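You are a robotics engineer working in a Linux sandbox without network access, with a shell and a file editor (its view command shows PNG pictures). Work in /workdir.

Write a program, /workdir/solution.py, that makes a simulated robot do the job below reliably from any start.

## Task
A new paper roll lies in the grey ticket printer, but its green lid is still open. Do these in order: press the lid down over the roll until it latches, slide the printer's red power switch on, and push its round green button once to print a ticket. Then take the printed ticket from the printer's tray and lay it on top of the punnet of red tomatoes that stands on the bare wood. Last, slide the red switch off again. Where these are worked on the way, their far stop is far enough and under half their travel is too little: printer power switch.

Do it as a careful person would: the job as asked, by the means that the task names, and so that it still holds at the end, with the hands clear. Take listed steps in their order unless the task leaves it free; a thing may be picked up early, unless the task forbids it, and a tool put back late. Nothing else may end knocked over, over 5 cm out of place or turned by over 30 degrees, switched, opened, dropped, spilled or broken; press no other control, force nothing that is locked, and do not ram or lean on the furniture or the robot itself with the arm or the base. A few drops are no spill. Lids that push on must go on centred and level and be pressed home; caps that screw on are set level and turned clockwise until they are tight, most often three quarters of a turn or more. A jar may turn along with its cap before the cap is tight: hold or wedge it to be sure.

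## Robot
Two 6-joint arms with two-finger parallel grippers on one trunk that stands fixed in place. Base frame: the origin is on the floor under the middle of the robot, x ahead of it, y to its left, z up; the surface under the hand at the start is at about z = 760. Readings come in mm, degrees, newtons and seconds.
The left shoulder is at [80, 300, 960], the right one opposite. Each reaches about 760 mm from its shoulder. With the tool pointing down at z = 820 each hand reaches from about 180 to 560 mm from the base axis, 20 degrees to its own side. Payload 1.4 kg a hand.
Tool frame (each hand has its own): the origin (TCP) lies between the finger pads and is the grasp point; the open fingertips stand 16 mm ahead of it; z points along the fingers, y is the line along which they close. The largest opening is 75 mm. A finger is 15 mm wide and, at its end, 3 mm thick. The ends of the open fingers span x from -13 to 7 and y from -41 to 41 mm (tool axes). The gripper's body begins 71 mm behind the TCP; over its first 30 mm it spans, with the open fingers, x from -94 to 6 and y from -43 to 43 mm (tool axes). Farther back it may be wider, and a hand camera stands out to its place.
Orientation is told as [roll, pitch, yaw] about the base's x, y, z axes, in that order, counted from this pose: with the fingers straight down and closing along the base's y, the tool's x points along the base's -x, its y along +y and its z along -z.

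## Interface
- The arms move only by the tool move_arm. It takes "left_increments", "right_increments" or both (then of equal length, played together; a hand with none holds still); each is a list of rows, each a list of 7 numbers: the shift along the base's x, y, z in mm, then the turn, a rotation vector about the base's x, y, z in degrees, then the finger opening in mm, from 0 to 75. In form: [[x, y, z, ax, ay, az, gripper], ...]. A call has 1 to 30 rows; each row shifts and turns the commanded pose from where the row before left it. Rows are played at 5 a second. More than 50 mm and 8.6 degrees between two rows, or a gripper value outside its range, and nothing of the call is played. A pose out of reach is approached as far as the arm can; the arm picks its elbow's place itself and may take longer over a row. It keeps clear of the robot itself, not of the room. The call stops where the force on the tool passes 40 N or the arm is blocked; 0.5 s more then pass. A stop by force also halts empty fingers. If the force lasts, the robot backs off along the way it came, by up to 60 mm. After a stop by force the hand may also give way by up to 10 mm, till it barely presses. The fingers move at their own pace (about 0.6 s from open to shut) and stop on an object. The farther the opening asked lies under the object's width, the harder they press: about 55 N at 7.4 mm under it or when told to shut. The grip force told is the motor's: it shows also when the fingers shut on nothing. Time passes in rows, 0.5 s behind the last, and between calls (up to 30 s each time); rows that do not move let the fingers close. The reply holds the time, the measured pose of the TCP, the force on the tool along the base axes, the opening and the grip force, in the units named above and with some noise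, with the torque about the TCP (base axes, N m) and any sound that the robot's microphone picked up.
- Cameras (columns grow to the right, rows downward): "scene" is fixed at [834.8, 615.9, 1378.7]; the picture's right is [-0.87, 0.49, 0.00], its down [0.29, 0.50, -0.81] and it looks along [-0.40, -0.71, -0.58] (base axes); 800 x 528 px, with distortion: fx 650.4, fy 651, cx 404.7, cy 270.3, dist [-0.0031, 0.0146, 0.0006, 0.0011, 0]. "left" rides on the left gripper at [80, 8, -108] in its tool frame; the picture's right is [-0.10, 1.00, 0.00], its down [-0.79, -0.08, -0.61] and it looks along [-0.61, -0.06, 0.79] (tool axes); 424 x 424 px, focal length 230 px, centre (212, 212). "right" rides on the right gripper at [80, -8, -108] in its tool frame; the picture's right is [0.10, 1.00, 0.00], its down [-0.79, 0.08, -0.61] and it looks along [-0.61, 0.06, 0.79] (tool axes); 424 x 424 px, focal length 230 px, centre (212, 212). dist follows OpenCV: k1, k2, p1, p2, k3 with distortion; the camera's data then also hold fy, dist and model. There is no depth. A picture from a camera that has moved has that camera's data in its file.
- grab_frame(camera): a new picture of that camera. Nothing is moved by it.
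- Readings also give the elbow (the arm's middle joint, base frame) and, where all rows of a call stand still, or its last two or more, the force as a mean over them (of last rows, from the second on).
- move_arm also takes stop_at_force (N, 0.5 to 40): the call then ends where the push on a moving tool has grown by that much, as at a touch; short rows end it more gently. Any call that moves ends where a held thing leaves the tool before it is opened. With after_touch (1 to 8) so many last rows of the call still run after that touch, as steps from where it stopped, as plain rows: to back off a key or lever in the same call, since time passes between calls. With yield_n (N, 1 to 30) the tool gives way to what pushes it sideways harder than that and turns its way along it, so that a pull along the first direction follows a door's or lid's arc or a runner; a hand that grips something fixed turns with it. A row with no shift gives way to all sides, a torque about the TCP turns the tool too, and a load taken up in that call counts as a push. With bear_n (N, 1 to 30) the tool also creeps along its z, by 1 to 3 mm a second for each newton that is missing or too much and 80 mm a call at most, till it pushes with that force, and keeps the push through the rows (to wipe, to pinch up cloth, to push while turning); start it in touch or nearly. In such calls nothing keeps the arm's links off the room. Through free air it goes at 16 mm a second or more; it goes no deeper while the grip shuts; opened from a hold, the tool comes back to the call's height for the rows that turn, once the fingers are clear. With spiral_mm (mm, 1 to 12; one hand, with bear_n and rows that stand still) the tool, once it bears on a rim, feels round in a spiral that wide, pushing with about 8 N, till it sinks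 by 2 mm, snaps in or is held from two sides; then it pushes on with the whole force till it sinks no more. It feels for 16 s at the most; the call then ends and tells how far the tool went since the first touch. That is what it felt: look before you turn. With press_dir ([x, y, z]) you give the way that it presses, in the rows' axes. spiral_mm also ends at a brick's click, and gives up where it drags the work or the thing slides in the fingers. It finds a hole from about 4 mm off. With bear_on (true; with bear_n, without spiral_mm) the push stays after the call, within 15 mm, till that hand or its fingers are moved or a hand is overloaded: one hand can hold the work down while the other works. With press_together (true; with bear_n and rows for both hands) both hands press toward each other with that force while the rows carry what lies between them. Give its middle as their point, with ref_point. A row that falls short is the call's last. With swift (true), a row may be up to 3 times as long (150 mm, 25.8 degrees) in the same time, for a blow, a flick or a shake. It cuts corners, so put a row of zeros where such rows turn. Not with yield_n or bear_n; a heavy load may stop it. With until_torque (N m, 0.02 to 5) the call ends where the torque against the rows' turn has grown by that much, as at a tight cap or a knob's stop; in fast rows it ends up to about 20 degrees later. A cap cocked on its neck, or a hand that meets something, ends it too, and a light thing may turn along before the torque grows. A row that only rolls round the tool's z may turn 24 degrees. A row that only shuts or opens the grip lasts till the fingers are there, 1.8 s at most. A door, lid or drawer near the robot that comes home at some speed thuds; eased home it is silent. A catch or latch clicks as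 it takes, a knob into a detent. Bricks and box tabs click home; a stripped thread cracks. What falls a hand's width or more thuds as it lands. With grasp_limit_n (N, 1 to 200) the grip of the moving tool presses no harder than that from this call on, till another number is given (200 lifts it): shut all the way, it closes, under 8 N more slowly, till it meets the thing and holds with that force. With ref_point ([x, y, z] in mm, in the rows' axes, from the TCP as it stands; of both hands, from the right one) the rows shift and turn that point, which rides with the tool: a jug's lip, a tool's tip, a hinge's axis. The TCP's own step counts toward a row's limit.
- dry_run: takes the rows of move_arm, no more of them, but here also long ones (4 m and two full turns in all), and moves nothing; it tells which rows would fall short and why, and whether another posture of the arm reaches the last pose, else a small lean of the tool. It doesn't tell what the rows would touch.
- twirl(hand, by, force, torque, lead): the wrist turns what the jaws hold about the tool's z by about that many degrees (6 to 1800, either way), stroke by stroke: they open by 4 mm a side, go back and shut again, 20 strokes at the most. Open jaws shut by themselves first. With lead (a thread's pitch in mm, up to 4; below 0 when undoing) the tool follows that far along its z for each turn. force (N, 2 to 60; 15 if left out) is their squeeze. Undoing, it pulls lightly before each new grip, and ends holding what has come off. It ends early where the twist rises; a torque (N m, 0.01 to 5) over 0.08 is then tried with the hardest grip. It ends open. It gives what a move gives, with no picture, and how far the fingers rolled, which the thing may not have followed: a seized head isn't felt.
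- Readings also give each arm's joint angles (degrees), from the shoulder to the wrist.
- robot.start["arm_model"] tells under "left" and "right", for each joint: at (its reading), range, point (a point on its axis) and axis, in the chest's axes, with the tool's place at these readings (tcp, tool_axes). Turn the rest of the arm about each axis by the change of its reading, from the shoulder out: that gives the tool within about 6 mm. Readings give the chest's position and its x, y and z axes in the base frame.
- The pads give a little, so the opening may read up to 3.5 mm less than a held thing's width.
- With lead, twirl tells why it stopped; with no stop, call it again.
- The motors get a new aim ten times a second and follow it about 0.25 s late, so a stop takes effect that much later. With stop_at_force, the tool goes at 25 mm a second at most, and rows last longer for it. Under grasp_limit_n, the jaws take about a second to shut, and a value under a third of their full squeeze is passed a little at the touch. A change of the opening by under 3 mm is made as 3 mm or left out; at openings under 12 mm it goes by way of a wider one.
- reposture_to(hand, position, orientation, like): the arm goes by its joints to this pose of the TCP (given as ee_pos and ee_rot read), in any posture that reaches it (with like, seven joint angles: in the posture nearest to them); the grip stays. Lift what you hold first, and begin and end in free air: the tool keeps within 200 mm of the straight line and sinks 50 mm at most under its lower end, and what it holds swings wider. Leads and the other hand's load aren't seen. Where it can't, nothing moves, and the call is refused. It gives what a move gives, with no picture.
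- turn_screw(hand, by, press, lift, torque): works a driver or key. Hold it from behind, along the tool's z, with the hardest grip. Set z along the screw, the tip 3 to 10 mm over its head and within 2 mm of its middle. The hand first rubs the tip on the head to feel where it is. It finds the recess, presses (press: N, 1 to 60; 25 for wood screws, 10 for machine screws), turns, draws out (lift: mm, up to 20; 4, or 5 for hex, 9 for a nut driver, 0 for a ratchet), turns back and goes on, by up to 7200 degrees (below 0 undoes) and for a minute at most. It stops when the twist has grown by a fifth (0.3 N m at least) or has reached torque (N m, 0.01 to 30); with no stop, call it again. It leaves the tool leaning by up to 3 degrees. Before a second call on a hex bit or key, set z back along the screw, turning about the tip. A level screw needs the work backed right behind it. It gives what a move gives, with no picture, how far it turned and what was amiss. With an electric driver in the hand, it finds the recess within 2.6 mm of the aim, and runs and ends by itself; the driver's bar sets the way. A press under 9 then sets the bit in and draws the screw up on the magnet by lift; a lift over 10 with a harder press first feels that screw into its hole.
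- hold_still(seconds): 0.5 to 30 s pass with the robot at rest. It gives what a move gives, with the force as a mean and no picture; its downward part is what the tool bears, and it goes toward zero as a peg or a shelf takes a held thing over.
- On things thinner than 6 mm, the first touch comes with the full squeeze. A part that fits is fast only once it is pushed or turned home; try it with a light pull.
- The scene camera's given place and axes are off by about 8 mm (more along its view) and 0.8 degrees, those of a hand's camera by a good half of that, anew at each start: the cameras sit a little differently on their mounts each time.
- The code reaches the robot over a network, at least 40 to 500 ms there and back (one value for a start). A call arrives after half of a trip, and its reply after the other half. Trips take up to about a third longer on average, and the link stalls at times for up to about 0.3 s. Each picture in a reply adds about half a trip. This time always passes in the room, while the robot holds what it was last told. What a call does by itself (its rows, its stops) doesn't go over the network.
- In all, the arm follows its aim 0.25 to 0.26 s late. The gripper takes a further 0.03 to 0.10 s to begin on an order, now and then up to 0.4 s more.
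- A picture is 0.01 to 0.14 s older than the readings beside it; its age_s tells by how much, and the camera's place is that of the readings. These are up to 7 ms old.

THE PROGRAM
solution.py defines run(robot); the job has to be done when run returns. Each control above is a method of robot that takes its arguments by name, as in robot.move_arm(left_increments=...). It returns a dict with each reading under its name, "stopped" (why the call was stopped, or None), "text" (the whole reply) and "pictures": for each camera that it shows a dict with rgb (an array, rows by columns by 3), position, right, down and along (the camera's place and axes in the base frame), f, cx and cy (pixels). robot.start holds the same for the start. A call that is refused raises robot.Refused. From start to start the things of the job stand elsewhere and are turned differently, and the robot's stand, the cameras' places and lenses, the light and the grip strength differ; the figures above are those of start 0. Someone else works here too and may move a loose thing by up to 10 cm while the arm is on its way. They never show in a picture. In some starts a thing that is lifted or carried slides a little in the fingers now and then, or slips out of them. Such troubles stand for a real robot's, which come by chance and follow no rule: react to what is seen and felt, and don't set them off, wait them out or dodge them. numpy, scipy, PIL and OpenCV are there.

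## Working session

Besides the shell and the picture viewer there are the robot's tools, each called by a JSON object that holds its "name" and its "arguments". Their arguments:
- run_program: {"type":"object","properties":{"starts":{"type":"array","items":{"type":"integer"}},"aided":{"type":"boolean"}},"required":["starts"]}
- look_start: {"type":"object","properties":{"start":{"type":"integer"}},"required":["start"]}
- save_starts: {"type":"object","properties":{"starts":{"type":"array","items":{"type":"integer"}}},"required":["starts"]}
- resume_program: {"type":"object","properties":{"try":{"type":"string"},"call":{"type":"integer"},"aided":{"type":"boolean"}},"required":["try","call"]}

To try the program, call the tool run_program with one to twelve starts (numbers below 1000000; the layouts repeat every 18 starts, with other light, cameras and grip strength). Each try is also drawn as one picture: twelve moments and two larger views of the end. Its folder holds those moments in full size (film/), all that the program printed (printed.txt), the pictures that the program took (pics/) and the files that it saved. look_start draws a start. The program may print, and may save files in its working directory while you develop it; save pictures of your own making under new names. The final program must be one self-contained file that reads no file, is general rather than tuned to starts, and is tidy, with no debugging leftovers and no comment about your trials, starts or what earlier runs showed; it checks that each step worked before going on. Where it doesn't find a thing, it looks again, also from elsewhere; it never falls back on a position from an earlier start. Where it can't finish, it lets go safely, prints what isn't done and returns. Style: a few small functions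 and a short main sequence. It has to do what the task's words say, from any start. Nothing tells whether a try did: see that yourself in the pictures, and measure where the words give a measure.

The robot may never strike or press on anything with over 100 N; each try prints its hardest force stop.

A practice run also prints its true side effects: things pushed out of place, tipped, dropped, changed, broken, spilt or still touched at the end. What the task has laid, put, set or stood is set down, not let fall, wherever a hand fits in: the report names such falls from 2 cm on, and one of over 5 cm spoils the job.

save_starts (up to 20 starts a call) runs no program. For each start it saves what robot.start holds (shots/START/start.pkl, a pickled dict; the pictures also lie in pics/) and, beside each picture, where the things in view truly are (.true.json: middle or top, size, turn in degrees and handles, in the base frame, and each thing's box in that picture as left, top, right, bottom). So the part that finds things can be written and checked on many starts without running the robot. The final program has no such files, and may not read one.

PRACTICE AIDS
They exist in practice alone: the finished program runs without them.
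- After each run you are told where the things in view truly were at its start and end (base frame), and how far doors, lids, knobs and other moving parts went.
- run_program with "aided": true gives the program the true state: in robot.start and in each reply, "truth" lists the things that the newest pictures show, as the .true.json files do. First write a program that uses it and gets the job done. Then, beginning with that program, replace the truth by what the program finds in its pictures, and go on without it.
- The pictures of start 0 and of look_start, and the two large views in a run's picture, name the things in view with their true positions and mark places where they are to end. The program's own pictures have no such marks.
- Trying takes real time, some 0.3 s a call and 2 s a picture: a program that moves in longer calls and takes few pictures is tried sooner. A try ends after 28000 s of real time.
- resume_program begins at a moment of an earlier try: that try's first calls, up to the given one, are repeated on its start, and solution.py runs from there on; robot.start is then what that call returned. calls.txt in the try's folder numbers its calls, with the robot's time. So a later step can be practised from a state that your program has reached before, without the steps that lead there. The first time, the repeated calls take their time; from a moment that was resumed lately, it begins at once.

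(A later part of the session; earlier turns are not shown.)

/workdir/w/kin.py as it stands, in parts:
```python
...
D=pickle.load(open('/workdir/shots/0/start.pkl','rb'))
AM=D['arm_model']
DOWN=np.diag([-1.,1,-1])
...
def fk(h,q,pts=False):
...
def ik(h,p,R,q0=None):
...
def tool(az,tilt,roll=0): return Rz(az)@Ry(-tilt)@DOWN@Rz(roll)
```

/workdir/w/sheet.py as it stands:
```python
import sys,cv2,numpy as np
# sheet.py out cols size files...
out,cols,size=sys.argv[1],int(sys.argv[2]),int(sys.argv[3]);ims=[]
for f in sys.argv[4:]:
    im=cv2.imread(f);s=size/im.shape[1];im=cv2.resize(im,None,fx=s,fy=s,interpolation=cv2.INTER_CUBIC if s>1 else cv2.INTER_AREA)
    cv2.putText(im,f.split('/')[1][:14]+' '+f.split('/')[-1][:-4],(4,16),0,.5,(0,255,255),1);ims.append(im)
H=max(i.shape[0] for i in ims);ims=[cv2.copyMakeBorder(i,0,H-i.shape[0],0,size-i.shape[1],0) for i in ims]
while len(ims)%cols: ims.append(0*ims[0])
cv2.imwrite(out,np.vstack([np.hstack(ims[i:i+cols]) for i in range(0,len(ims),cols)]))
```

{"name": "resume_program", "arguments": {"try": "runs/003_start12", "call": 20, "aided": true}}

```text
start 12: the program ran to its end; ended at 26 s after 14 calls; force stops 0; side effects: printer cover is still touched; picture: runs/004_start12/film.png
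truly, at the start (base frame, mm): printer lid middle [686.0, 20.0, 899.0], turned to 59.6 degrees (shut 0.0, open 105.0); printer power switch middle [573.0, 63.0, 859.0], slid to 0.0 (shut 0.0, open 24.0); print button middle [575.0, -12.0, 856.0], slid to -0.0 (shut 0.0, open 3.0); tomato punnet middle [574.0, -270.0, 793.0], turned 136.0 degrees; scrap tub middle [450.0, -535.0, 825.0], turned -88.0 degrees; tools drawer middle [517.0, -405.0, 651.0], slid to 0.0 (shut 0.0, open 340.0); supplies drawer middle [517.0, 85.0, 651.0], slid to 0.0 (shut 0.0, open 340.0); printer lid release lever middle [631.0, -53.0, 834.0], slid to -0.0 (shut 0.0, open 6.0); ticket printer middle [596.0, 20.0, 806.0], turned -90.0 degrees; ticket roll middle [656.0, 20.0, 814.0], turned 0.0 degrees
truly, at the end (base frame, mm): printer lid middle [664.0, 19.0, 857.0], turned to 0.1 degrees (shut 0.0, open 105.0); printer power switch middle [574.0, 62.0, 859.0], slid to 0.0 (shut 0.0, open 24.0); print button middle [577.0, -13.0, 856.0], slid to -0.0 (shut 0.0, open 3.0); tomato punnet middle [574.0, -270.0, 793.0], turned 136.0 degrees; ticket roll middle [657.0, 19.0, 814.0], turned 0.0 degrees; printer lid release lever middle [633.0, -54.0, 834.0], slid to -0.0 (shut 0.0, open 6.0); ticket printer middle [598.0, 19.0, 806.0], turned -90.0 degrees; scrap tub middle [450.0, -535.0, 825.0], turned -88.0 degrees; tools drawer middle [517.0, -405.0, 651.0], slid to 0.0 (shut 0.0, open 340.0); packing scale tare button middle [936.0, -240.0, 824.0], slid to -0.0 (shut 0.0, open 2.0); tomato middle [1003.0, 144.0, 794.0]; tomato middle [1003.0, 223.0, 794.0]; tomato middle [1077.0, 147.0, 794.0]
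truly, parts that move: printer lid turns from 0 (shut) to 105 (open) degrees: 59.6 at the start, -0 to 59.6 on the way, 0.1 at the end; printer power switch slides from 0 (shut) to 24 (open) mm: 0 at the start, 0 to 0 on the way, 0 at the end; print button slides from 0 (shut) to 3 (open) mm: -0 at the start, -0 to -0 on the way, -0 at the end; tools drawer slides from 0 (shut) to 340 (open) mm: 0 at the start, 0 to 0 on the way, 0 at the end; supplies drawer slides from 0 (shut) to 340 (open) mm: 0 at the start, 0 to 0 on the way, 0 at the end; printer lid release lever slides from 0 (shut) to 6 (open) mm: -0 at the start, -0 to -0 on the way, -0 at the end; packing scale tare button slides from 0 (shut) to 2 (open) mm: -0 at the start, -0 to -0 on the way, -0 at the end
]
left_wrist_force: [-0.1, 0.3, 0.3]
left_mean force: [-6.11, 3.76, 11.15]
left_wrist_torque: [-0.03, -0.06, 0.06]
left_gripper_width: 0.0
left_grasp_force: 42.9
left_joint angles: [29.1, 58.8, 0.0, 76.1, -33.2, 94.7, -39.3]
left_elbow: [275.0, 180.7, 1097.1]
right_ee_pos: [398.0, -303.1, 884.6]
right_ee_rot: [-0.4, -0.3, -0.1]
right_wrist_force: [-0.2, 0.1, 0.6]
right_mean force: [0.16, -0.16, 0.02]
right_wrist_torque: [0.0, 0.01, -0.02]
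right_gripper_width: 75.0
right_grasp_force: 0.0
right_joint angles: [-0.3, 26.7, 0.0, 93.4, 59.7, 90.4, -0.2]
right_elbow: [199.0, -300.9, 1195.9]
left joints allow a turn about the tool's z of: [70.0, -150.0]
chest position: [0.0, -0.1, 960.0]
chest axes: [[1.0, 0.0, 0.0], [0.0, 1.0, 0.0], [0.0, 0.0, 1.0]]
stops so far: 1
stopped in row 9 (left hand): the arm was blocked (hand on something outside); the commanded pose is now the measured one
8.4
bear25 left t 24.0 cmd [625.7  25.5 887.1] err [ 59.2 -25.  -15.3] rot [-10.4 -23.5   1.1] F [-18.3   9.5  13.3] w 0.0 q [29.2, 62.1, 0.0, 75.3, -38.1, 95.3, -39.4] None [] {}
time_s: 24.0
left_ee_pos: [684.9, 0.5, 871.8]
left_ee_rot: [75.8, -48.9, -103.0]
left_wrist_force: [-18.3, 9.5, 13.3]
left_mean force: [-11.26, 6.02, 8.26]
left_wrist_torque: [0.22, 1.0, -0.34]
left_gripper_width: 0.0
left_grasp_force: 42.8
left_joint angles: [29.2, 62.1, 0.0, 75.3, -38.1, 95.3, -39.4]
left_elbow: [280.8, 176.2, 1083.0]
right_ee_pos: [398.0, -303.1, 884.6]
right_ee_rot: [-0.4, -0.3, -0.1]
right_wrist_force: [0.6, 0.0, -0.2]
right_mean force: [0.07, 0.05, -0.02]
right_wrist_torque: [-0.01, -0.01, 0.0]
right_gripper_width: 75.0
right_grasp_force: 0.0
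right_joint angles: [-0.3, 26.7, 0.0, 93.4, 59.7, 90.4, -0.2]
right_elbow: [199.0, -300.9, 1195.9]
left joints allow a turn about the tool's z of: [70.0, -150.0]
chest position: [-0.5, 0.1, 960.0]
chest axes: [[1.0, 0.0, 0.0006], [0.0, 1.0, -0.0002], [-0.0006, 0.0002, 1.0]]
heard: click
stops so far: 1
-0.0
still left t 24.8 cmd [625.7  25.5 887.1] err [ 59.3 -24.9 -15.2] rot [-10.4 -23.5   1.1] F [-18.2   9.6  12.1] w 0.0 q [29.2, 62.1, 0.0, 75.2, -38.0, 95.3, -39.4] None [] {}
up left t 25.5 cmd [604.1  25.5 919.2] err [ 61.6 -22.4 -47.2] rot [-10.1 -22.5   0.8] F [ 8.3 -2.9 -0.8] w 0.0 q [29.9, 58.2, 0.0, 82.4, -40.2, 95.7, -39.2] None [] {}
{'name': 'printer lid', 'centre': [664.0, 19.0, 857.0], 'handles': [[620.0, 19.0, 857.0]], 'moves': 'turns', 'axis': [0.0, 1.0, 0.0], 'pivot': [712.0, 19.0, 857.0], 'now': 0.0, 'shut_open': [0.0, 105.0]}
```

```bash
cd /workdir; grep  "^bear\|^[0-9-]\|mean force\|^stopped\|heard" runs/004_start12/printed.txt | grep -v right_| cut -c1-250; python3 w/sheet.py w/z.png 4 424 $(ls runs/004_start12/pics/*left.png)  $(ls runs/004_start12/pics/*scene.png | tail -1)
```

```text
bear6 left t 13.7 cmd [625.7  25.5 887.1] err [ 9.4 -1.6 -1. ] rot [-1.1 -3.  -0. ] F [0.5 1.2 3.2] w 0.0 q [29.0, 48.7, 0.0, 76.7, -3.5, 93.5, -38.1] None [] {}
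left_mean force: [2.48, -0.45, 3.6]
9.0
bear10 left t 16.2 cmd [625.7  25.5 887.1] err [20.1 -7.4 -7.1] rot [-3.1 -6.7  0.2] F [0.2 1.2 5.6] w 0.0 q [29.1, 50.9, 0.0, 77.5, -10.8, 93.8, -38.1] None [] {}
left_mean force: [-0.46, 0.98, 5.97]
6.4
bear15 left t 18.6 cmd [625.7  25.5 887.1] err [ 33.4 -14.3 -13. ] rot [ -5.6 -11.9   0.4] F [-3.   2.   7.1] w 0.0 q [29.1, 54.2, 0.0, 77.9, -20.1, 94.1, -38.3] None [] {}
left_mean force: [-2.64, 1.81, 8.26]
4.2
bear20 left t 21.5 cmd [625.7  25.5 887.1] err [ 55.2 -23.   -2. ] rot [ -9.4 -21.3   0.7] F [-0.1  0.3  0.3] w 0.0 q [29.1, 58.8, 0.0, 76.1, -33.2, 94.7, -39.3] stopped in row 9 (left hand): the arm was blocked (hand on something outside); the comma
left_mean force: [-6.11, 3.76, 11.15]
stopped in row 9 (left hand): the arm was blocked (hand on something outside); the commanded pose is now the measured one
8.4
bear25 left t 24.0 cmd [625.7  25.5 887.1] err [ 59.2 -25.  -15.3] rot [-10.4 -23.5   1.1] F [-18.3   9.5  13.3] w 0.0 q [29.2, 62.1, 0.0, 75.3, -38.1, 95.3, -39.4] None [] {}
left_mean force: [-11.26, 6.02, 8.26]
heard: click
-0.0
```

View /workdir/w/z.png

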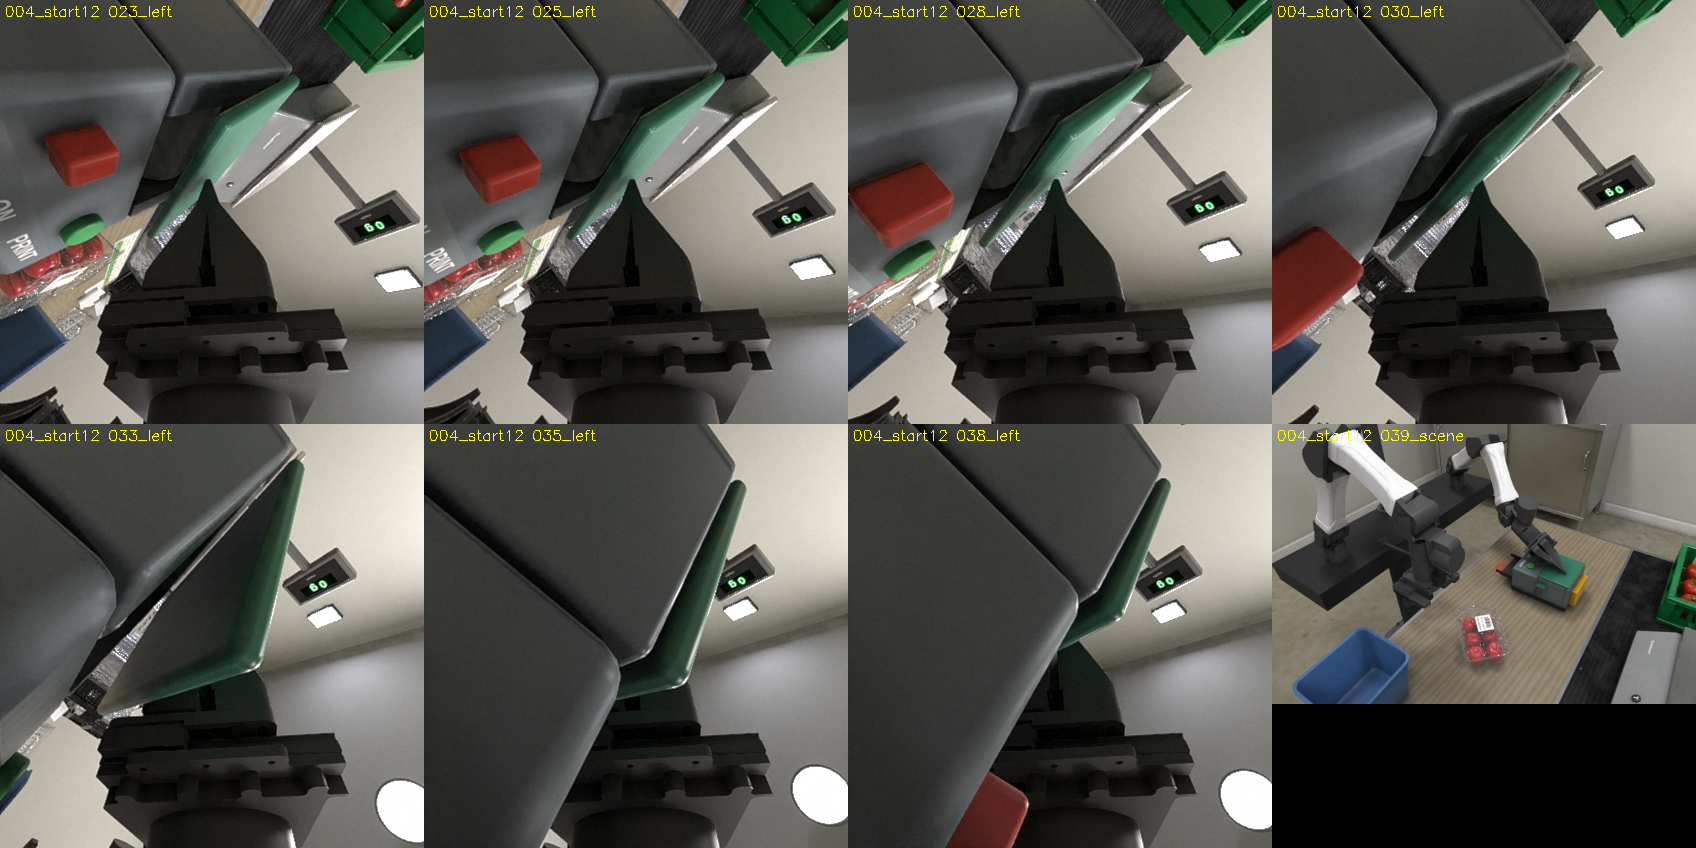

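```bash
cd /workdir; cat > w/t2.py <<'E'
import sys;sys.path.insert(0,'w')
import kin;from kin import *
import re
np.set_printoptions(precision=2,suppress=True,linewidth=200)
kin.AM.update(pickle.load(open('shots/12/start.pkl','rb'))['arm_model'])
def jac(h,q):
    p,R=fk(h,q);J=[]
    for i in (0,1,3,4,5,6):
        qq=np.array(q,float);qq[i]+=.01;p2,R2=fk(h,qq);J.append(np.r_[(p2-p)/1000,Ro.from_matrix(R2@R.T).as_rotvec()]/np.radians(.01))
    return np.array(J).T
R=tool(-25,55,40)
for l in open('runs/003_start12/printed.txt'):
    if ' left t ' not in l: continue
    a=[np.array(x.replace(',',' ').split(),float) for x in re.findall(r'\[([^\]]+)\]',l)[:5]]
    cmd,err,rot,F,q=a
    if cmd[0]<400: continue
    p,_=fk('left',q);qc,e,_=ik('left',cmd,R,q);J=jac('left',q)
    print(l.split()[0],'fkerr',p-cmd-err,'dq',(qc-q)[[0,1,3,4,5,6]],'tauF',-J[:3].T@F)
E
python3 w/t2.py
```

```text
view fkerr [-0.06  0.37 -0.73] dq [ 0.27  0.78 -0.74 -0.52 -0.12 -0.25] tauF [ 0.69 -1.72 -3.84 -2.76 -0.38 -0.24]
over fkerr [-0.22  0.01  0.06] dq [-0.29  0.39  0.14 -0.12 -0.42 -0.16] tauF [ 0.2  -2.03 -3.44 -3.33 -0.29 -0.34]
arc62 fkerr [ 0.15  0.05 -0.52] dq [-0.09 -0.95  0.84 -0.78 -0.26 -0.15] tauF [-0.38  0.77  3.04  2.85  0.39  0.27]
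arc50 fkerr [-0.04  0.01 -0.03] dq [ 0.28 -1.02  0.76 -0.91  0.19  0.24] tauF [0.07 0.64 2.9  2.46 0.25 0.25]
arc35 fkerr [-0.29  0.11 -0.91] dq [ 0.22 -0.94  0.43 -0.75  0.3   0.37] tauF [0.34 0.69 2.87 2.18 0.16 0.23]
arc20 fkerr [0.16 0.32 0.22] dq [ 0.3  -0.9   0.84 -0.57  0.27  0.5 ] tauF [0.54 0.11 1.87 1.4  0.06 0.16]
arc10 fkerr [0.18 0.17 0.68] dq [ 0.35 -0.52  1.19  0.1   0.08  0.54] tauF [0.38 0.61 1.62 1.05 0.02 0.12]
press105 fkerr [-0.25 -0.21 -0.71] dq [ 0.29 -0.01  1.31  0.88 -0.21  0.62] tauF [ 0.49  1.98  2.9   1.65 -0.    0.2 ]
press100 fkerr [-0.1  -0.11 -0.17] dq [ 0.29  0.46  1.38  0.74 -0.21  0.62] tauF [ 0.22  1.42  1.66  0.89 -0.02  0.11]
press95 fkerr [-0.36 -0.15 -0.24] dq [ 0.29  0.94  1.22  0.82 -0.21  0.62] tauF [ 0.82  1.56  1.63  0.85 -0.19  0.14]
press90 fkerr [-0.16 -0.03 -0.14] dq [ 0.29  1.33  1.44  0.5  -0.21  0.62] tauF [ 0.08  2.42  1.7   0.76 -0.09  0.1 ]
press85 fkerr [ 0.07 -0.18  0.21] dq [ 0.29  1.64  1.33  1.1  -0.21  0.62] tauF [-0.16  2.73  2.21  1.06 -0.    0.12]
up fkerr [ 0.06  0.28 -0.29] dq [ 0.27 -0.85  0.31  0.16  0.38  0.45] tauF [-0.05  0.19  2.31  1.63  0.24  0.15]
```

```bash
cd /workdir; cat > w/lib0.py <<'E'
import numpy as np, cv2, pickle
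from scipy.spatial.transform import Rotation as Ro
np.set_printoptions(precision=1,suppress=True,linewidth=200)
DOWN=np.diag([-1.,1,-1])
def Rz(a): return Ro.from_euler('z',a,degrees=True).as_matrix()
def Ry(a): return Ro.from_euler('y',a,degrees=True).as_matrix()
def tool(az,tilt,roll=0): return Rz(az)@Ry(-tilt)@DOWN@Rz(roll)
LOG=[];MOV=[]
J6=[0,1,3,4,5,6]
KP=np.array([80,80,80,10,10,10.])
class Arm:
    def __init__(s,robot,h,model=None):
        s.r=robot;s.h=h;s.read(robot.start);s.cp=s.p.copy();s.cR=s.R.copy();s.g=s.w
        s.m=(model or robot.start['arm_model'])[h]
    def fk(s,q):
        m=s.m;R=np.eye(3);t=np.array([0,0,960.]);A=[];P=[]
        for k,i in enumerate(J6):
            a=np.array(m['axis'][i]);a/=np.linalg.norm(a);p=np.array(m['point'][i]);A.append(R@a);P.append(R@p+t)
            r=Ro.from_rotvec(a*(q[k]-np.radians(m['at'][i]))).as_matrix();t=t+R@(p-r@p);R=R@r
        p=R@np.array(m['tcp'])+t;A=np.array(A)
        return p,R@np.array(m['tool_axes']).T,np.vstack([np.cross(A,p-np.array(P)).T/1000,A.T])
    def ik(s,p,R):
        q=s.q.copy()
        for _ in range(40):
            pp,RR,J=s.fk(q);e=np.r_[(p-pp)/1000,Ro.from_matrix(R@RR.T).as_rotvec()]
            q=q+np.clip(np.linalg.solve(J.T@J+1e-5*np.eye(6),J.T@e),-.3,.3)
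        return q
    def loaded(s,p,R,F,at=16):
        q=s.ik(p,R);J=s.fk(q)[2];F=np.array(F,float)
        tau=J.T@np.r_[F,np.cross(R[:,2]*at/1000,F)]
        return s.fk(q+tau/KP)[:2]
    def read(s,d):
        s.d=d;h=s.h
        s.p=np.array(d[h+'_ee_pos']);s.R=Ro.from_euler('xyz',d[h+'_ee_rot'],degrees=True).as_matrix()@DOWN
        s.F=np.array(d.get(h+'_mean force',d[h+'_wrist_force']));s.w=d[h+'_gripper_width'];s.q=np.radians(d[h+'_joint angles'])[J6]
    def go(s,p=None,R=None,g=None,step=40,still=0,tag='',F=None,**kw):
        p=s.cp if p is None else np.array(p,float);R=s.cR if R is None else R
        s.wp,s.wR=p,R
        if F is not None: p,R=s.loaded(p,R,F)
        s.g=s.g if g is None else g
        dp=p-s.cp;rv=Ro.from_matrix(R@s.cR.T).as_rotvec(degrees=True)
        n=int(max(1,np.ceil(np.linalg.norm(dp)/step),np.ceil(np.linalg.norm(rv)/8)))
        rows=[[*map(float,dp/n),*map(float,rv/n),float(s.g)]]*n+[[0]*6+[float(s.g)]]*still
        s.cp=p;s.cR=R
        for i in range(0,len(rows),30):
            d=s.r.move_arm(**{s.h+'_increments':rows[i:i+30]},**kw);s.read(d)
            if d['stopped']: s.cp=s.p.copy();s.cR=s.R.copy();break
        MOV.append((tag,s.h,s.cp,s.cR,{k:v for k,v in d.items() if k!='pictures'}));pickle.dump(MOV,open('mov.pkl','wb'))
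        s.show(tag);return d
    def show(s,tag):
        d=s.d
        print(tag,s.h[0],d['time_s'],'want',s.wp,'err',s.p-s.wp,'rot',Ro.from_matrix(s.R@s.wR.T).as_rotvec(degrees=True),'lag',s.p-s.cp,'F',s.F,'w',s.w,d['stopped'] or '',[l for l in d['text'].split('\n') if 'heard' in l] or '')
def snap(robot,cam,tag=''):
    d=robot.grab_frame(camera=cam);LOG.append((tag,cam,d));pickle.dump(LOG,open('log.pkl','wb'));return d
def truth(d): return {t['name']:t for t in d['truth']}
E
cat w/lib0.py > solution.py; cat >> solution.py <<'E'
def run(robot):
    T=truth(robot.start);c=np.array(T['ticket printer']['centre']);c[2]=760
    L=Arm(robot,'left')
    L.go(L.cp+[0,0,100],g=0,tag='up')
    R=tool(-25,52,30)
    def tip(p): return c+np.array(p)-16*R[:,2]
    L.go(tip([20,0,220]),R,tag='view')
    L.go(tip([90,0,205]),R,tag='over')
    for a in (62,50,35,20,12):
        r=80;t=np.radians(a)
        L.go(tip([114-r*np.cos(t)+8*np.sin(t),0,97+r*np.sin(t)+8*np.cos(t)]),step=10,tag=f'arc{a}')
    for f in (3,6,9,12,15,18,21):
        d=L.go(tip([33,0,110]),R,F=[0,0,-f],step=10,still=2,tag=f'press{f}')
        d=snap(robot,'left');a=truth(d).get('printer lid')['now'];print(a)
        if a<1 or d['stopped']: break
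    L.go(tip([20,0,150]),R,tag='up');d=snap(robot,'left','b');print(truth(d).get('printer lid')['now']);snap(robot,'scene','b')
    R=tool(-25,45,0)
    L.go(tip([-23,66,130]),R,tag='sw');snap(robot,'left')
    L.go(tip([-23,66,101]),R,step=10,tag='sw');snap(robot,'left')
    for y in (50,40,30,20,10,0):
        L.go(tip([-23,y,101]),R,step=5,still=2,tag=f'sw{y}');d=snap(robot,'left');a=truth(d).get('printer power switch')['now'];print(a)
        if a>22: break
    L.go(tip([-23,50,101]),R,tag='back');L.go(tip([-23,50,140]),R,tag='back');snap(robot,'left');snap(robot,'scene')
    L.go(tip([-21,-32,125]),R,tag='bt');snap(robot,'left')
    for f in (0,3,6,9):
        L.go(tip([-21,-32,100]),R,F=[0,0,-f],step=10,still=2,tag=f'bt{f}');d=snap(robot,'left');a=truth(d).get('print button')['now'];print(a)
        if a>2.5: break
    L.go(tip([-21,-32,150]),R,tag='back',still=10);d=snap(robot,'scene');print(d['truth'])
    L.go(tip([-100,0,150]),R,tag='back',still=10);d=snap(robot,'left');print([t for t in d['truth'] if 'ticket' in t['name']])
    L.go(tip([-140,0,90]),tool(-25,55,0),tag='back');d=snap(robot,'left')
    L.go(tip([-140,0,90]),tool(-25,55,70),tag='back');d=snap(robot,'left')
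E
```

```text
(no output)
```

{"name": "run_program", "arguments": {"starts": [12], "aided": true}}

```text
start 12: the program ran to its end; ended at 47 s after 53 calls; force stops 0; side effects: none; picture: runs/005_start12/film.png
truly, at the start (base frame, mm): printer lid middle [686.0, 20.0, 899.0], turned to 59.6 degrees (shut 0.0, open 105.0); printer power switch middle [573.0, 63.0, 859.0], slid to 0.0 (shut 0.0, open 24.0); print button middle [575.0, -12.0, 856.0], slid to -0.0 (shut 0.0, open 3.0); tomato punnet middle [574.0, -270.0, 793.0], turned 136.0 degrees; scrap tub middle [450.0, -535.0, 825.0], turned -88.0 degrees; tools drawer middle [517.0, -405.0, 651.0], slid to 0.0 (shut 0.0, open 340.0); supplies drawer middle [517.0, 85.0, 651.0], slid to 0.0 (shut 0.0, open 340.0); printer lid release lever middle [631.0, -53.0, 834.0], slid to -0.0 (shut 0.0, open 6.0); ticket printer middle [596.0, 20.0, 806.0], turned -90.0 degrees; ticket roll middle [656.0, 20.0, 814.0], turned 0.0 degrees
truly, at the end (base frame, mm): printer lid middle [662.0, 20.0, 857.0], turned to 0.2 degrees (shut 0.0, open 105.0); printer power switch middle [573.0, 63.0, 859.0], slid to 0.0 (shut 0.0, open 24.0); print button middle [575.0, -12.0, 856.0], slid to -0.0 (shut 0.0, open 3.0); tomato punnet middle [574.0, -270.0, 793.0], turned 136.0 degrees; ticket printer middle [596.0, 20.0, 806.0], turned -90.0 degrees; printer lid release lever middle [631.0, -52.0, 834.0], slid to -0.0 (shut 0.0, open 6.0); ticket roll middle [656.0, 20.0, 814.0], turned 0.0 degrees; scrap tub middle [450.0, -535.0, 825.0], turned -88.0 degrees; tools drawer middle [517.0, -405.0, 651.0], slid to 0.0 (shut 0.0, open 340.0); vegetable label middle [750.0, -522.0, 761.0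], turned -89.0 degrees
truly, parts that move: printer lid turns from 0 (shut) to 105 (open) degrees: 59.6 at the start, -0 to 59.6 on the way, 0.2 at the end; printer power switch slides from 0 (shut) to 24 (open) mm: 0 at the start, 0 to 0.2 on the way, 0 at the end; print button slides from 0 (shut) to 3 (open) mm: -0 at the start, -0 to -0 on the way, -0 at the end; tools drawer slides from 0 (shut) to 340 (open) mm: 0 at the start, 0 to 0 on the way, 0 at the end; supplies drawer slides from 0 (shut) to 340 (open) mm: 0 at the start, 0 to 0 on the way, 0 at the end; printer lid release lever slides from 0 (shut) to 6 (open) mm: -0 at the start, -0 to -0 on the way, -0 at the end; packing scale tare button slides from 0 (shut) to 2 (open) mm: -0 at the start, -0 to -0 on the way, -0 at the end
.0  
-0.0
bt9 l 36.9 want [564.7  -7.2 871.3] err [-15.3   3.8  -4. ] rot [ 0.8  1.3 -0.3] lag [ 27.7 -21.9  62.3] F [ 2.3 -0.7  9.9] w 0.0  
-0.0
back l 40.3 want [564.7  -7.2 921.3] err [-10.5   2.1  -7.6] rot [ 0.4  0.6 -0.1] lag [-10.5   2.1  -7.6] F [ 0.7  0.2 -2. ] w 0.0  
[{'name': 'printer lid', 'centre': [662.0, 20.0, 857.0], 'handles': [[618.0, 20.0, 857.0]], 'moves': 'turns', 'axis': [0.0, 1.0, 0.0], 'pivot': [710.0, 20.0, 857.0], 'now': 0.2, 'shut_open': [0.0, 105.0]}, {'name': 'printer power switch', 'centre': [573.0, 63.0, 859.0], 'moves': 'slides', 'axis': [0.0, -1.0, 0.0], 'now': 0.0, 'shut_open': [0.0, 24.0]}, {'name': 'print button', 'centre': [575.0, -12.0, 856.0], 'moves': 'slides', 'axis': [0.0, 0.0, -1.0], 'now': -0.0, 'shut_open': [0.0, 3.0]}, {'name': 'tomato punnet', 'centre': [574.0, -270.0, 793.0], 'size': [166.0, 108.0, 66.0], 'yaw': 136.0, 'tilt': 0, 'foot_top_z': [760.0, 826.0]}, {'name': 'printer lid release lever', 'centre': [631.0, -52.0, 834.0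], 'moves': 'slides', 'axis': [0.0, 0.0, -1.0], 'now': -0.0, 'shut_open': [0.0, 6.0]}, {'name': 'ticket printer', 'centre': [596.0, 20.0, 806.0], 'size': [130.0, 263.0, 92.0], 'yaw': -90.0, 'tilt': 0, 'foot_top_z': [760.0, 852.0]}, {'name': 'ticket roll', 'centre': [656.0, 20.0, 814.0], 'size': [64.0, 64.0, 74.0], 'yaw': 0.0, 'tilt': 90, 'foot_top_z': [777.0, 851.0]}, {'name': 'scrap tub', 'centre': [450.0, -535.0, 825.0], 'size': [170.0, 150.0, 130.0], 'yaw': -88.0, 'tilt': 0, 'foot_top_z': [760.0, 890.0]}, {'name': 'tools drawer', 'centre': [517.0, -405.0, 651.0], 'handles': [[337.0, -405.0, 665.0]], 'moves': 'slides', 'axis': [-1.0, 0.0, 0.0], 'now': 0.0, 'shut_open': [0.0, 340.0]}, {'name': 'vegetable label', 'centre': [750.0, -522.0, 761.0], 'size': [93.0, 70.0, 0.0], 'yaw': -89.0, 'tilt': 0, 'foot_top_z': [761.0, 761.0]}]
back l 43.5 want [485.7  24.8 921.3] err [-10.2   2.5  -1.6] rot [ 0.6  0.5 -0.3] lag [-10.2   2.5  -1.6] F [ 4.6 -2.6  0.4] w 0.0  
[{'name': 'ticket printer', 'centre': [596.0, 20.0, 806.0], 'size': [130.0, 263.0, 92.0], 'yaw': -90.0, 'tilt': 0, 'foot_top_z': [760.0, 852.0]}, {'name': 'ticket roll', 'centre': [656.0, 20.0, 814.0], 'size': [64.0, 64.0, 74.0], 'yaw': 0.0, 'tilt': 90, 'foot_top_z': [777.0, 851.0]}]
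back l 44.6 want [445.7  24.8 861.3] err [-7.7  1.7  0.6] rot [0.2 0.  0. ] lag [-7.7  1.7  0.6] F [ 4.1 -1.7  0.3] w 0.0  
back l 47.0 want [445.7  24.8 861.3] err [-7.7  0.5  6. ] rot [-0.7  0.2  0.2] lag [-7.7  0.5  6. ] F [ 1.1 -0.8  0.5] w 0.0
```

```bash
cd /workdir; grep -v "^\[{" runs/005_start12/printed.txt | cut -c1-200 | paste -sd' ' | sed 's/ \([a-z0-9-]* l [0-9]\)/\n\1/g'; python3 w/sheet.py w/z.png 4 424 $(ls runs/005_start12/pics/*left.png | sed -n '2p;5,7p;9p;11p;14,17p;19p;22p')
```

```text
up l 1.2 want [397.4 299.6 985.1] err [-1.5 -0.1 -3.9] rot [ 0.   0.7 -0. ] lag [-1.5 -0.1 -3.9] F [-2.9 -0.5 -3.4] w 0.0  
view l 3.7 want [604.6  25.3 989.9] err [-2.3  5.9  1.2] rot [0.  0.3 0.8] lag [-2.3  5.9  1.2] F [-11.8   5.7  -3.4] w 0.0  
over l 4.7 want [674.6  25.3 974.9] err [-10.7  -1.2   7.3] rot [-0.5 -0.6  0.4] lag [-10.7  -1.2   7.3] F [-5.4  2.2 -0.9] w 0.0  
arc62 l 6.0 want [668.1  25.3 941.2] err [-10.5   1.3  -4.9] rot [0.1 0.5 0.3] lag [-10.5   1.3  -4.9] F [ 9.9 -4.3  1.7] w 0.0  
arc50 l 7.0 want [653.3  25.3 933.3] err [-8.2  4.6 -6.9] rot [0.4 0.7 0.1] lag [-8.2  4.6 -6.9] F [ 9.7 -5.3  1.6] w 0.0  
arc35 l 8.1 want [637.6  25.3 919.3] err [-9.6  2.9 -7.3] rot [ 0.6  0.7 -0.4] lag [-9.6  2.9 -7.3] F [ 8.3 -4.7 -0.4] w 0.0  
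arc20 l 9.3 want [626.1  25.3 901.7] err [-7.4  2.7 -3.4] rot [ 0.3  0.2 -0.3] lag [-7.4  2.7 -3.4] F [11.3 -4.4  0.6] w 0.0  
arc12 l 10.2 want [622.   25.3 891.3] err [-4.8  1.7  2.4] rot [-0.1 -0.8 -0.2] lag [-4.8  1.7  2.4] F [ 7.5 -3.2 -0.1] w 0.0  
press3 l 12.2 want [617.6  25.3 879.9] err [-5.8  1.8  2.5] rot [-0.2 -0.6 -0.2] lag [ 8.9 -5.  30.8] F [ 4.  -1.6  3.1] w 0.0   3.3
press6 l 14.0 want [617.6  25.3 879.9] err [-10.5   3.9  -4.1] rot [ 0.4  0.7 -0.1] lag [ 20.4 -10.6  50.8] F [ 1.6 -0.8  5.4] w 0.0  ['heard: click'] -0.0
up l 15.2 want [604.6  25.3 919.9] err [-10.4   2.4  -9.7] rot [0.5 0.7 0. ] lag [-10.4   2.4  -9.7] F [-0.3  0.5 -2.1] w 0.0   0.2
sw l 16.8 want [562.7  90.8 901.3] err [-7.1 -0.3 -1.5] rot [ 0.3 -0.5 -0.1] lag [-7.1 -0.3 -1.5] F [ 7.5 -3.8 -0.5] w 0.0  
sw l 18.0 want [562.7  90.8 872.3] err [-7.7  0.3 11.8] rot [ 0.  -1.1 -0.1] lag [-7.7  0.3 11.8] F [1.1 0.5 3.4] w 0.0  
sw50 l 19.8 want [562.7  74.8 872.3] err [-10.6   3.2   4.3] rot [-0.2 -0.5 -0.2] lag [-10.6   3.2   4.3] F [-5.5  3.1 -0.3] w 0.0   0.0
sw40 l 21.3 want [562.7  64.8 872.3] err [-10.1   3.2   5.6] rot [-0.3 -0.6 -0.2] lag [-10.1   3.2   5.6] F [-5.8  3.8 -0.2] w 0.0   0.0
sw30 l 22.8 want [562.7  54.8 872.3] err [-9.6  2.2  5.9] rot [-0.3 -0.7 -0.2] lag [-9.6  2.2  5.9] F [-6.3  4.2 -0.4] w 0.0   0.0
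sw20 l 24.2 want [562.7  44.8 872.3] err [-9.6  2.6  4.9] rot [-0.3 -0.6 -0.2] lag [-9.6  2.6  4.9] F [-5.8  3.9  0.1] w 0.0   0.2
sw10 l 25.7 want [562.7  34.8 872.3] err [-9.2  2.4  5.7] rot [-0.4 -0.7 -0.3] lag [-9.2  2.4  5.7] F [-6.3  4.3 -0.1] w 0.0   0.2
sw0 l 27.1 want [562.7  24.8 872.3] err [-8.7  2.   6.1] rot [-0.4 -0.7 -0.3] lag [-8.7  2.   6.1] F [-6.2  4.2 -0.2] w 0.0   0.2
back l 28.1 want [562.7  74.8 872.3] err [-11.3  -5.9  -2.6] rot [-0.5  0.4 -0.6] lag [-11.3  -5.9  -2.6] F [ 6.  -3.7 -0.4] w 0.0  
back l 28.9 want [562.7  74.8 911.3] err [-12.7  -2.   -7.3] rot [-0.2  0.9 -0.4] lag [-12.7  -2.   -7.3] F [-0.5 -0.5 -4.1] w 0.0  
bt l 30.2 want [564.7  -7.2 896.3] err [-10.3   1.8   4. ] rot [-0.3 -0.4 -0.3] lag [-10.3   1.8   4. ] F [-9.3  6.5 -1.3] w 0.0  
bt0 l 31.9 want [564.7  -7.2 871.3] err [-8.7  0.5 10.3] rot [-0.4 -0.6 -0.3] lag [-8.7  0.5 10.3] F [ 0.3 -0.1  2.3] w 0.0   -0.0
bt3 l 33.5 want [564.7  -7.2 871.3] err [-13.9   4.   -1.7] rot [ 0.6  1.1 -0.2] lag [-0.6 -3.9 21.8] F [-0.7  0.2  3. ] w 0.0   -0.0
bt6 l 35.2 want [564.7  -7.2 871.3] err [-14.7   3.9  -3. ] rot [ 0.7  1.2 -0.2] lag [ 13.  -12.6  42.7] F [-1.6  1.   6.4] w 0.0   -0.0
bt9 l 36.9 want [564.7  -7.2 871.3] err [-15.3   3.8  -4. ] rot [ 0.8  1.3 -0.3] lag [ 27.7 -21.9  62.3] F [ 2.3 -0.7  9.9] w 0.0   -0.0
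back l 40.3 want [564.7  -7.2 921.3] err [-10.5   2.1  -7.6] rot [ 0.4  0.6 -0.1] lag [-10.5   2.1  -7.6] F [ 0.7  0.2 -2. ] w 0.0  
back l 43.5 want [485.7  24.8 921.3] err [-10.2   2.5  -1.6] rot [ 0.6  0.5 -0.3] lag [-10.2   2.5  -1.6] F [ 4.6 -2.6  0.4] w 0.0  
back l 44.6 want [445.7  24.8 861.3] err [-7.7  1.7  0.6] rot [0.2 0.  0. ] lag [-7.7  1.7  0.6] F [ 4.1 -1.7  0.3] w 0.0  
back l 47.0 want [445.7  24.8 861.3] err [-7.7  0.5  6. ] rot [-0.7  0.2  0.2] lag [-7.7  0.5  6. ] F [ 1.1 -0.8  0.5] w 0.0  
```

View /workdir/w/z.png

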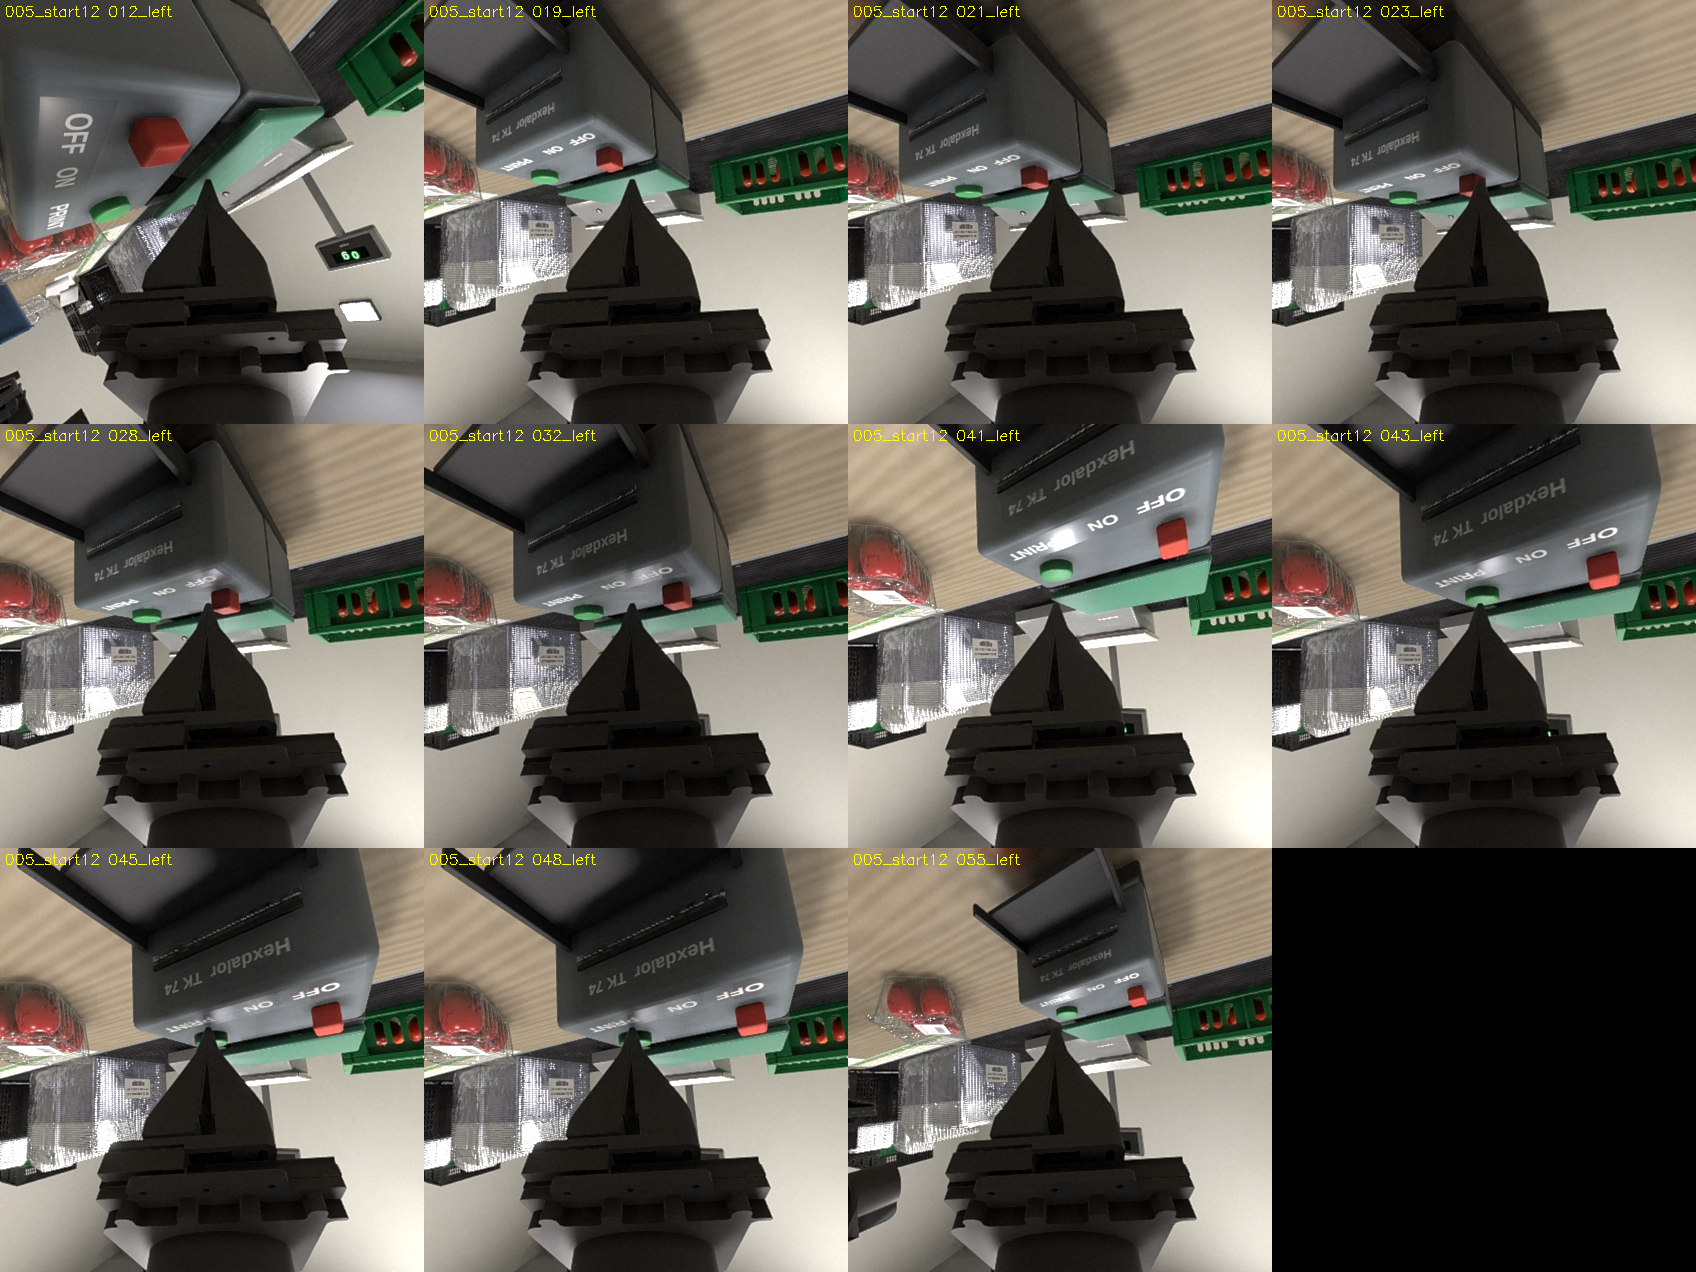

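```bash
cd /workdir; cat w/lib0.py > solution.py; cat >> solution.py <<'E'
def run(robot):
    T=truth(robot.start);c=np.array(T['ticket printer']['centre']);c[2]=760
    rng=np.random.default_rng(0)
    for h,s in (('left',1),('right',-1)):
        L=Arm(robot,h)
        L.go(L.cp+[0,0,100],g=0,tag='up')
        for k in range(14):
            R=tool(-25*s+rng.uniform(-8,8),rng.uniform(40,60),rng.uniform(-20,20))
            p=np.array([c[0]-110,c[1]+20*s,940])+rng.uniform(-30,30,3)
            L.go(p,R,step=[40,10][k%2],still=[0,0,3,3][k%4],tag='r')
            print('   dq',np.round(np.degrees(L.ik(L.cp,L.cR)-L.ik(L.p,L.R)),2).tolist())
            snap(robot,h)
        L.go([350,300*s,1000],tool(0,20))
E
```

```text
(no output)
```

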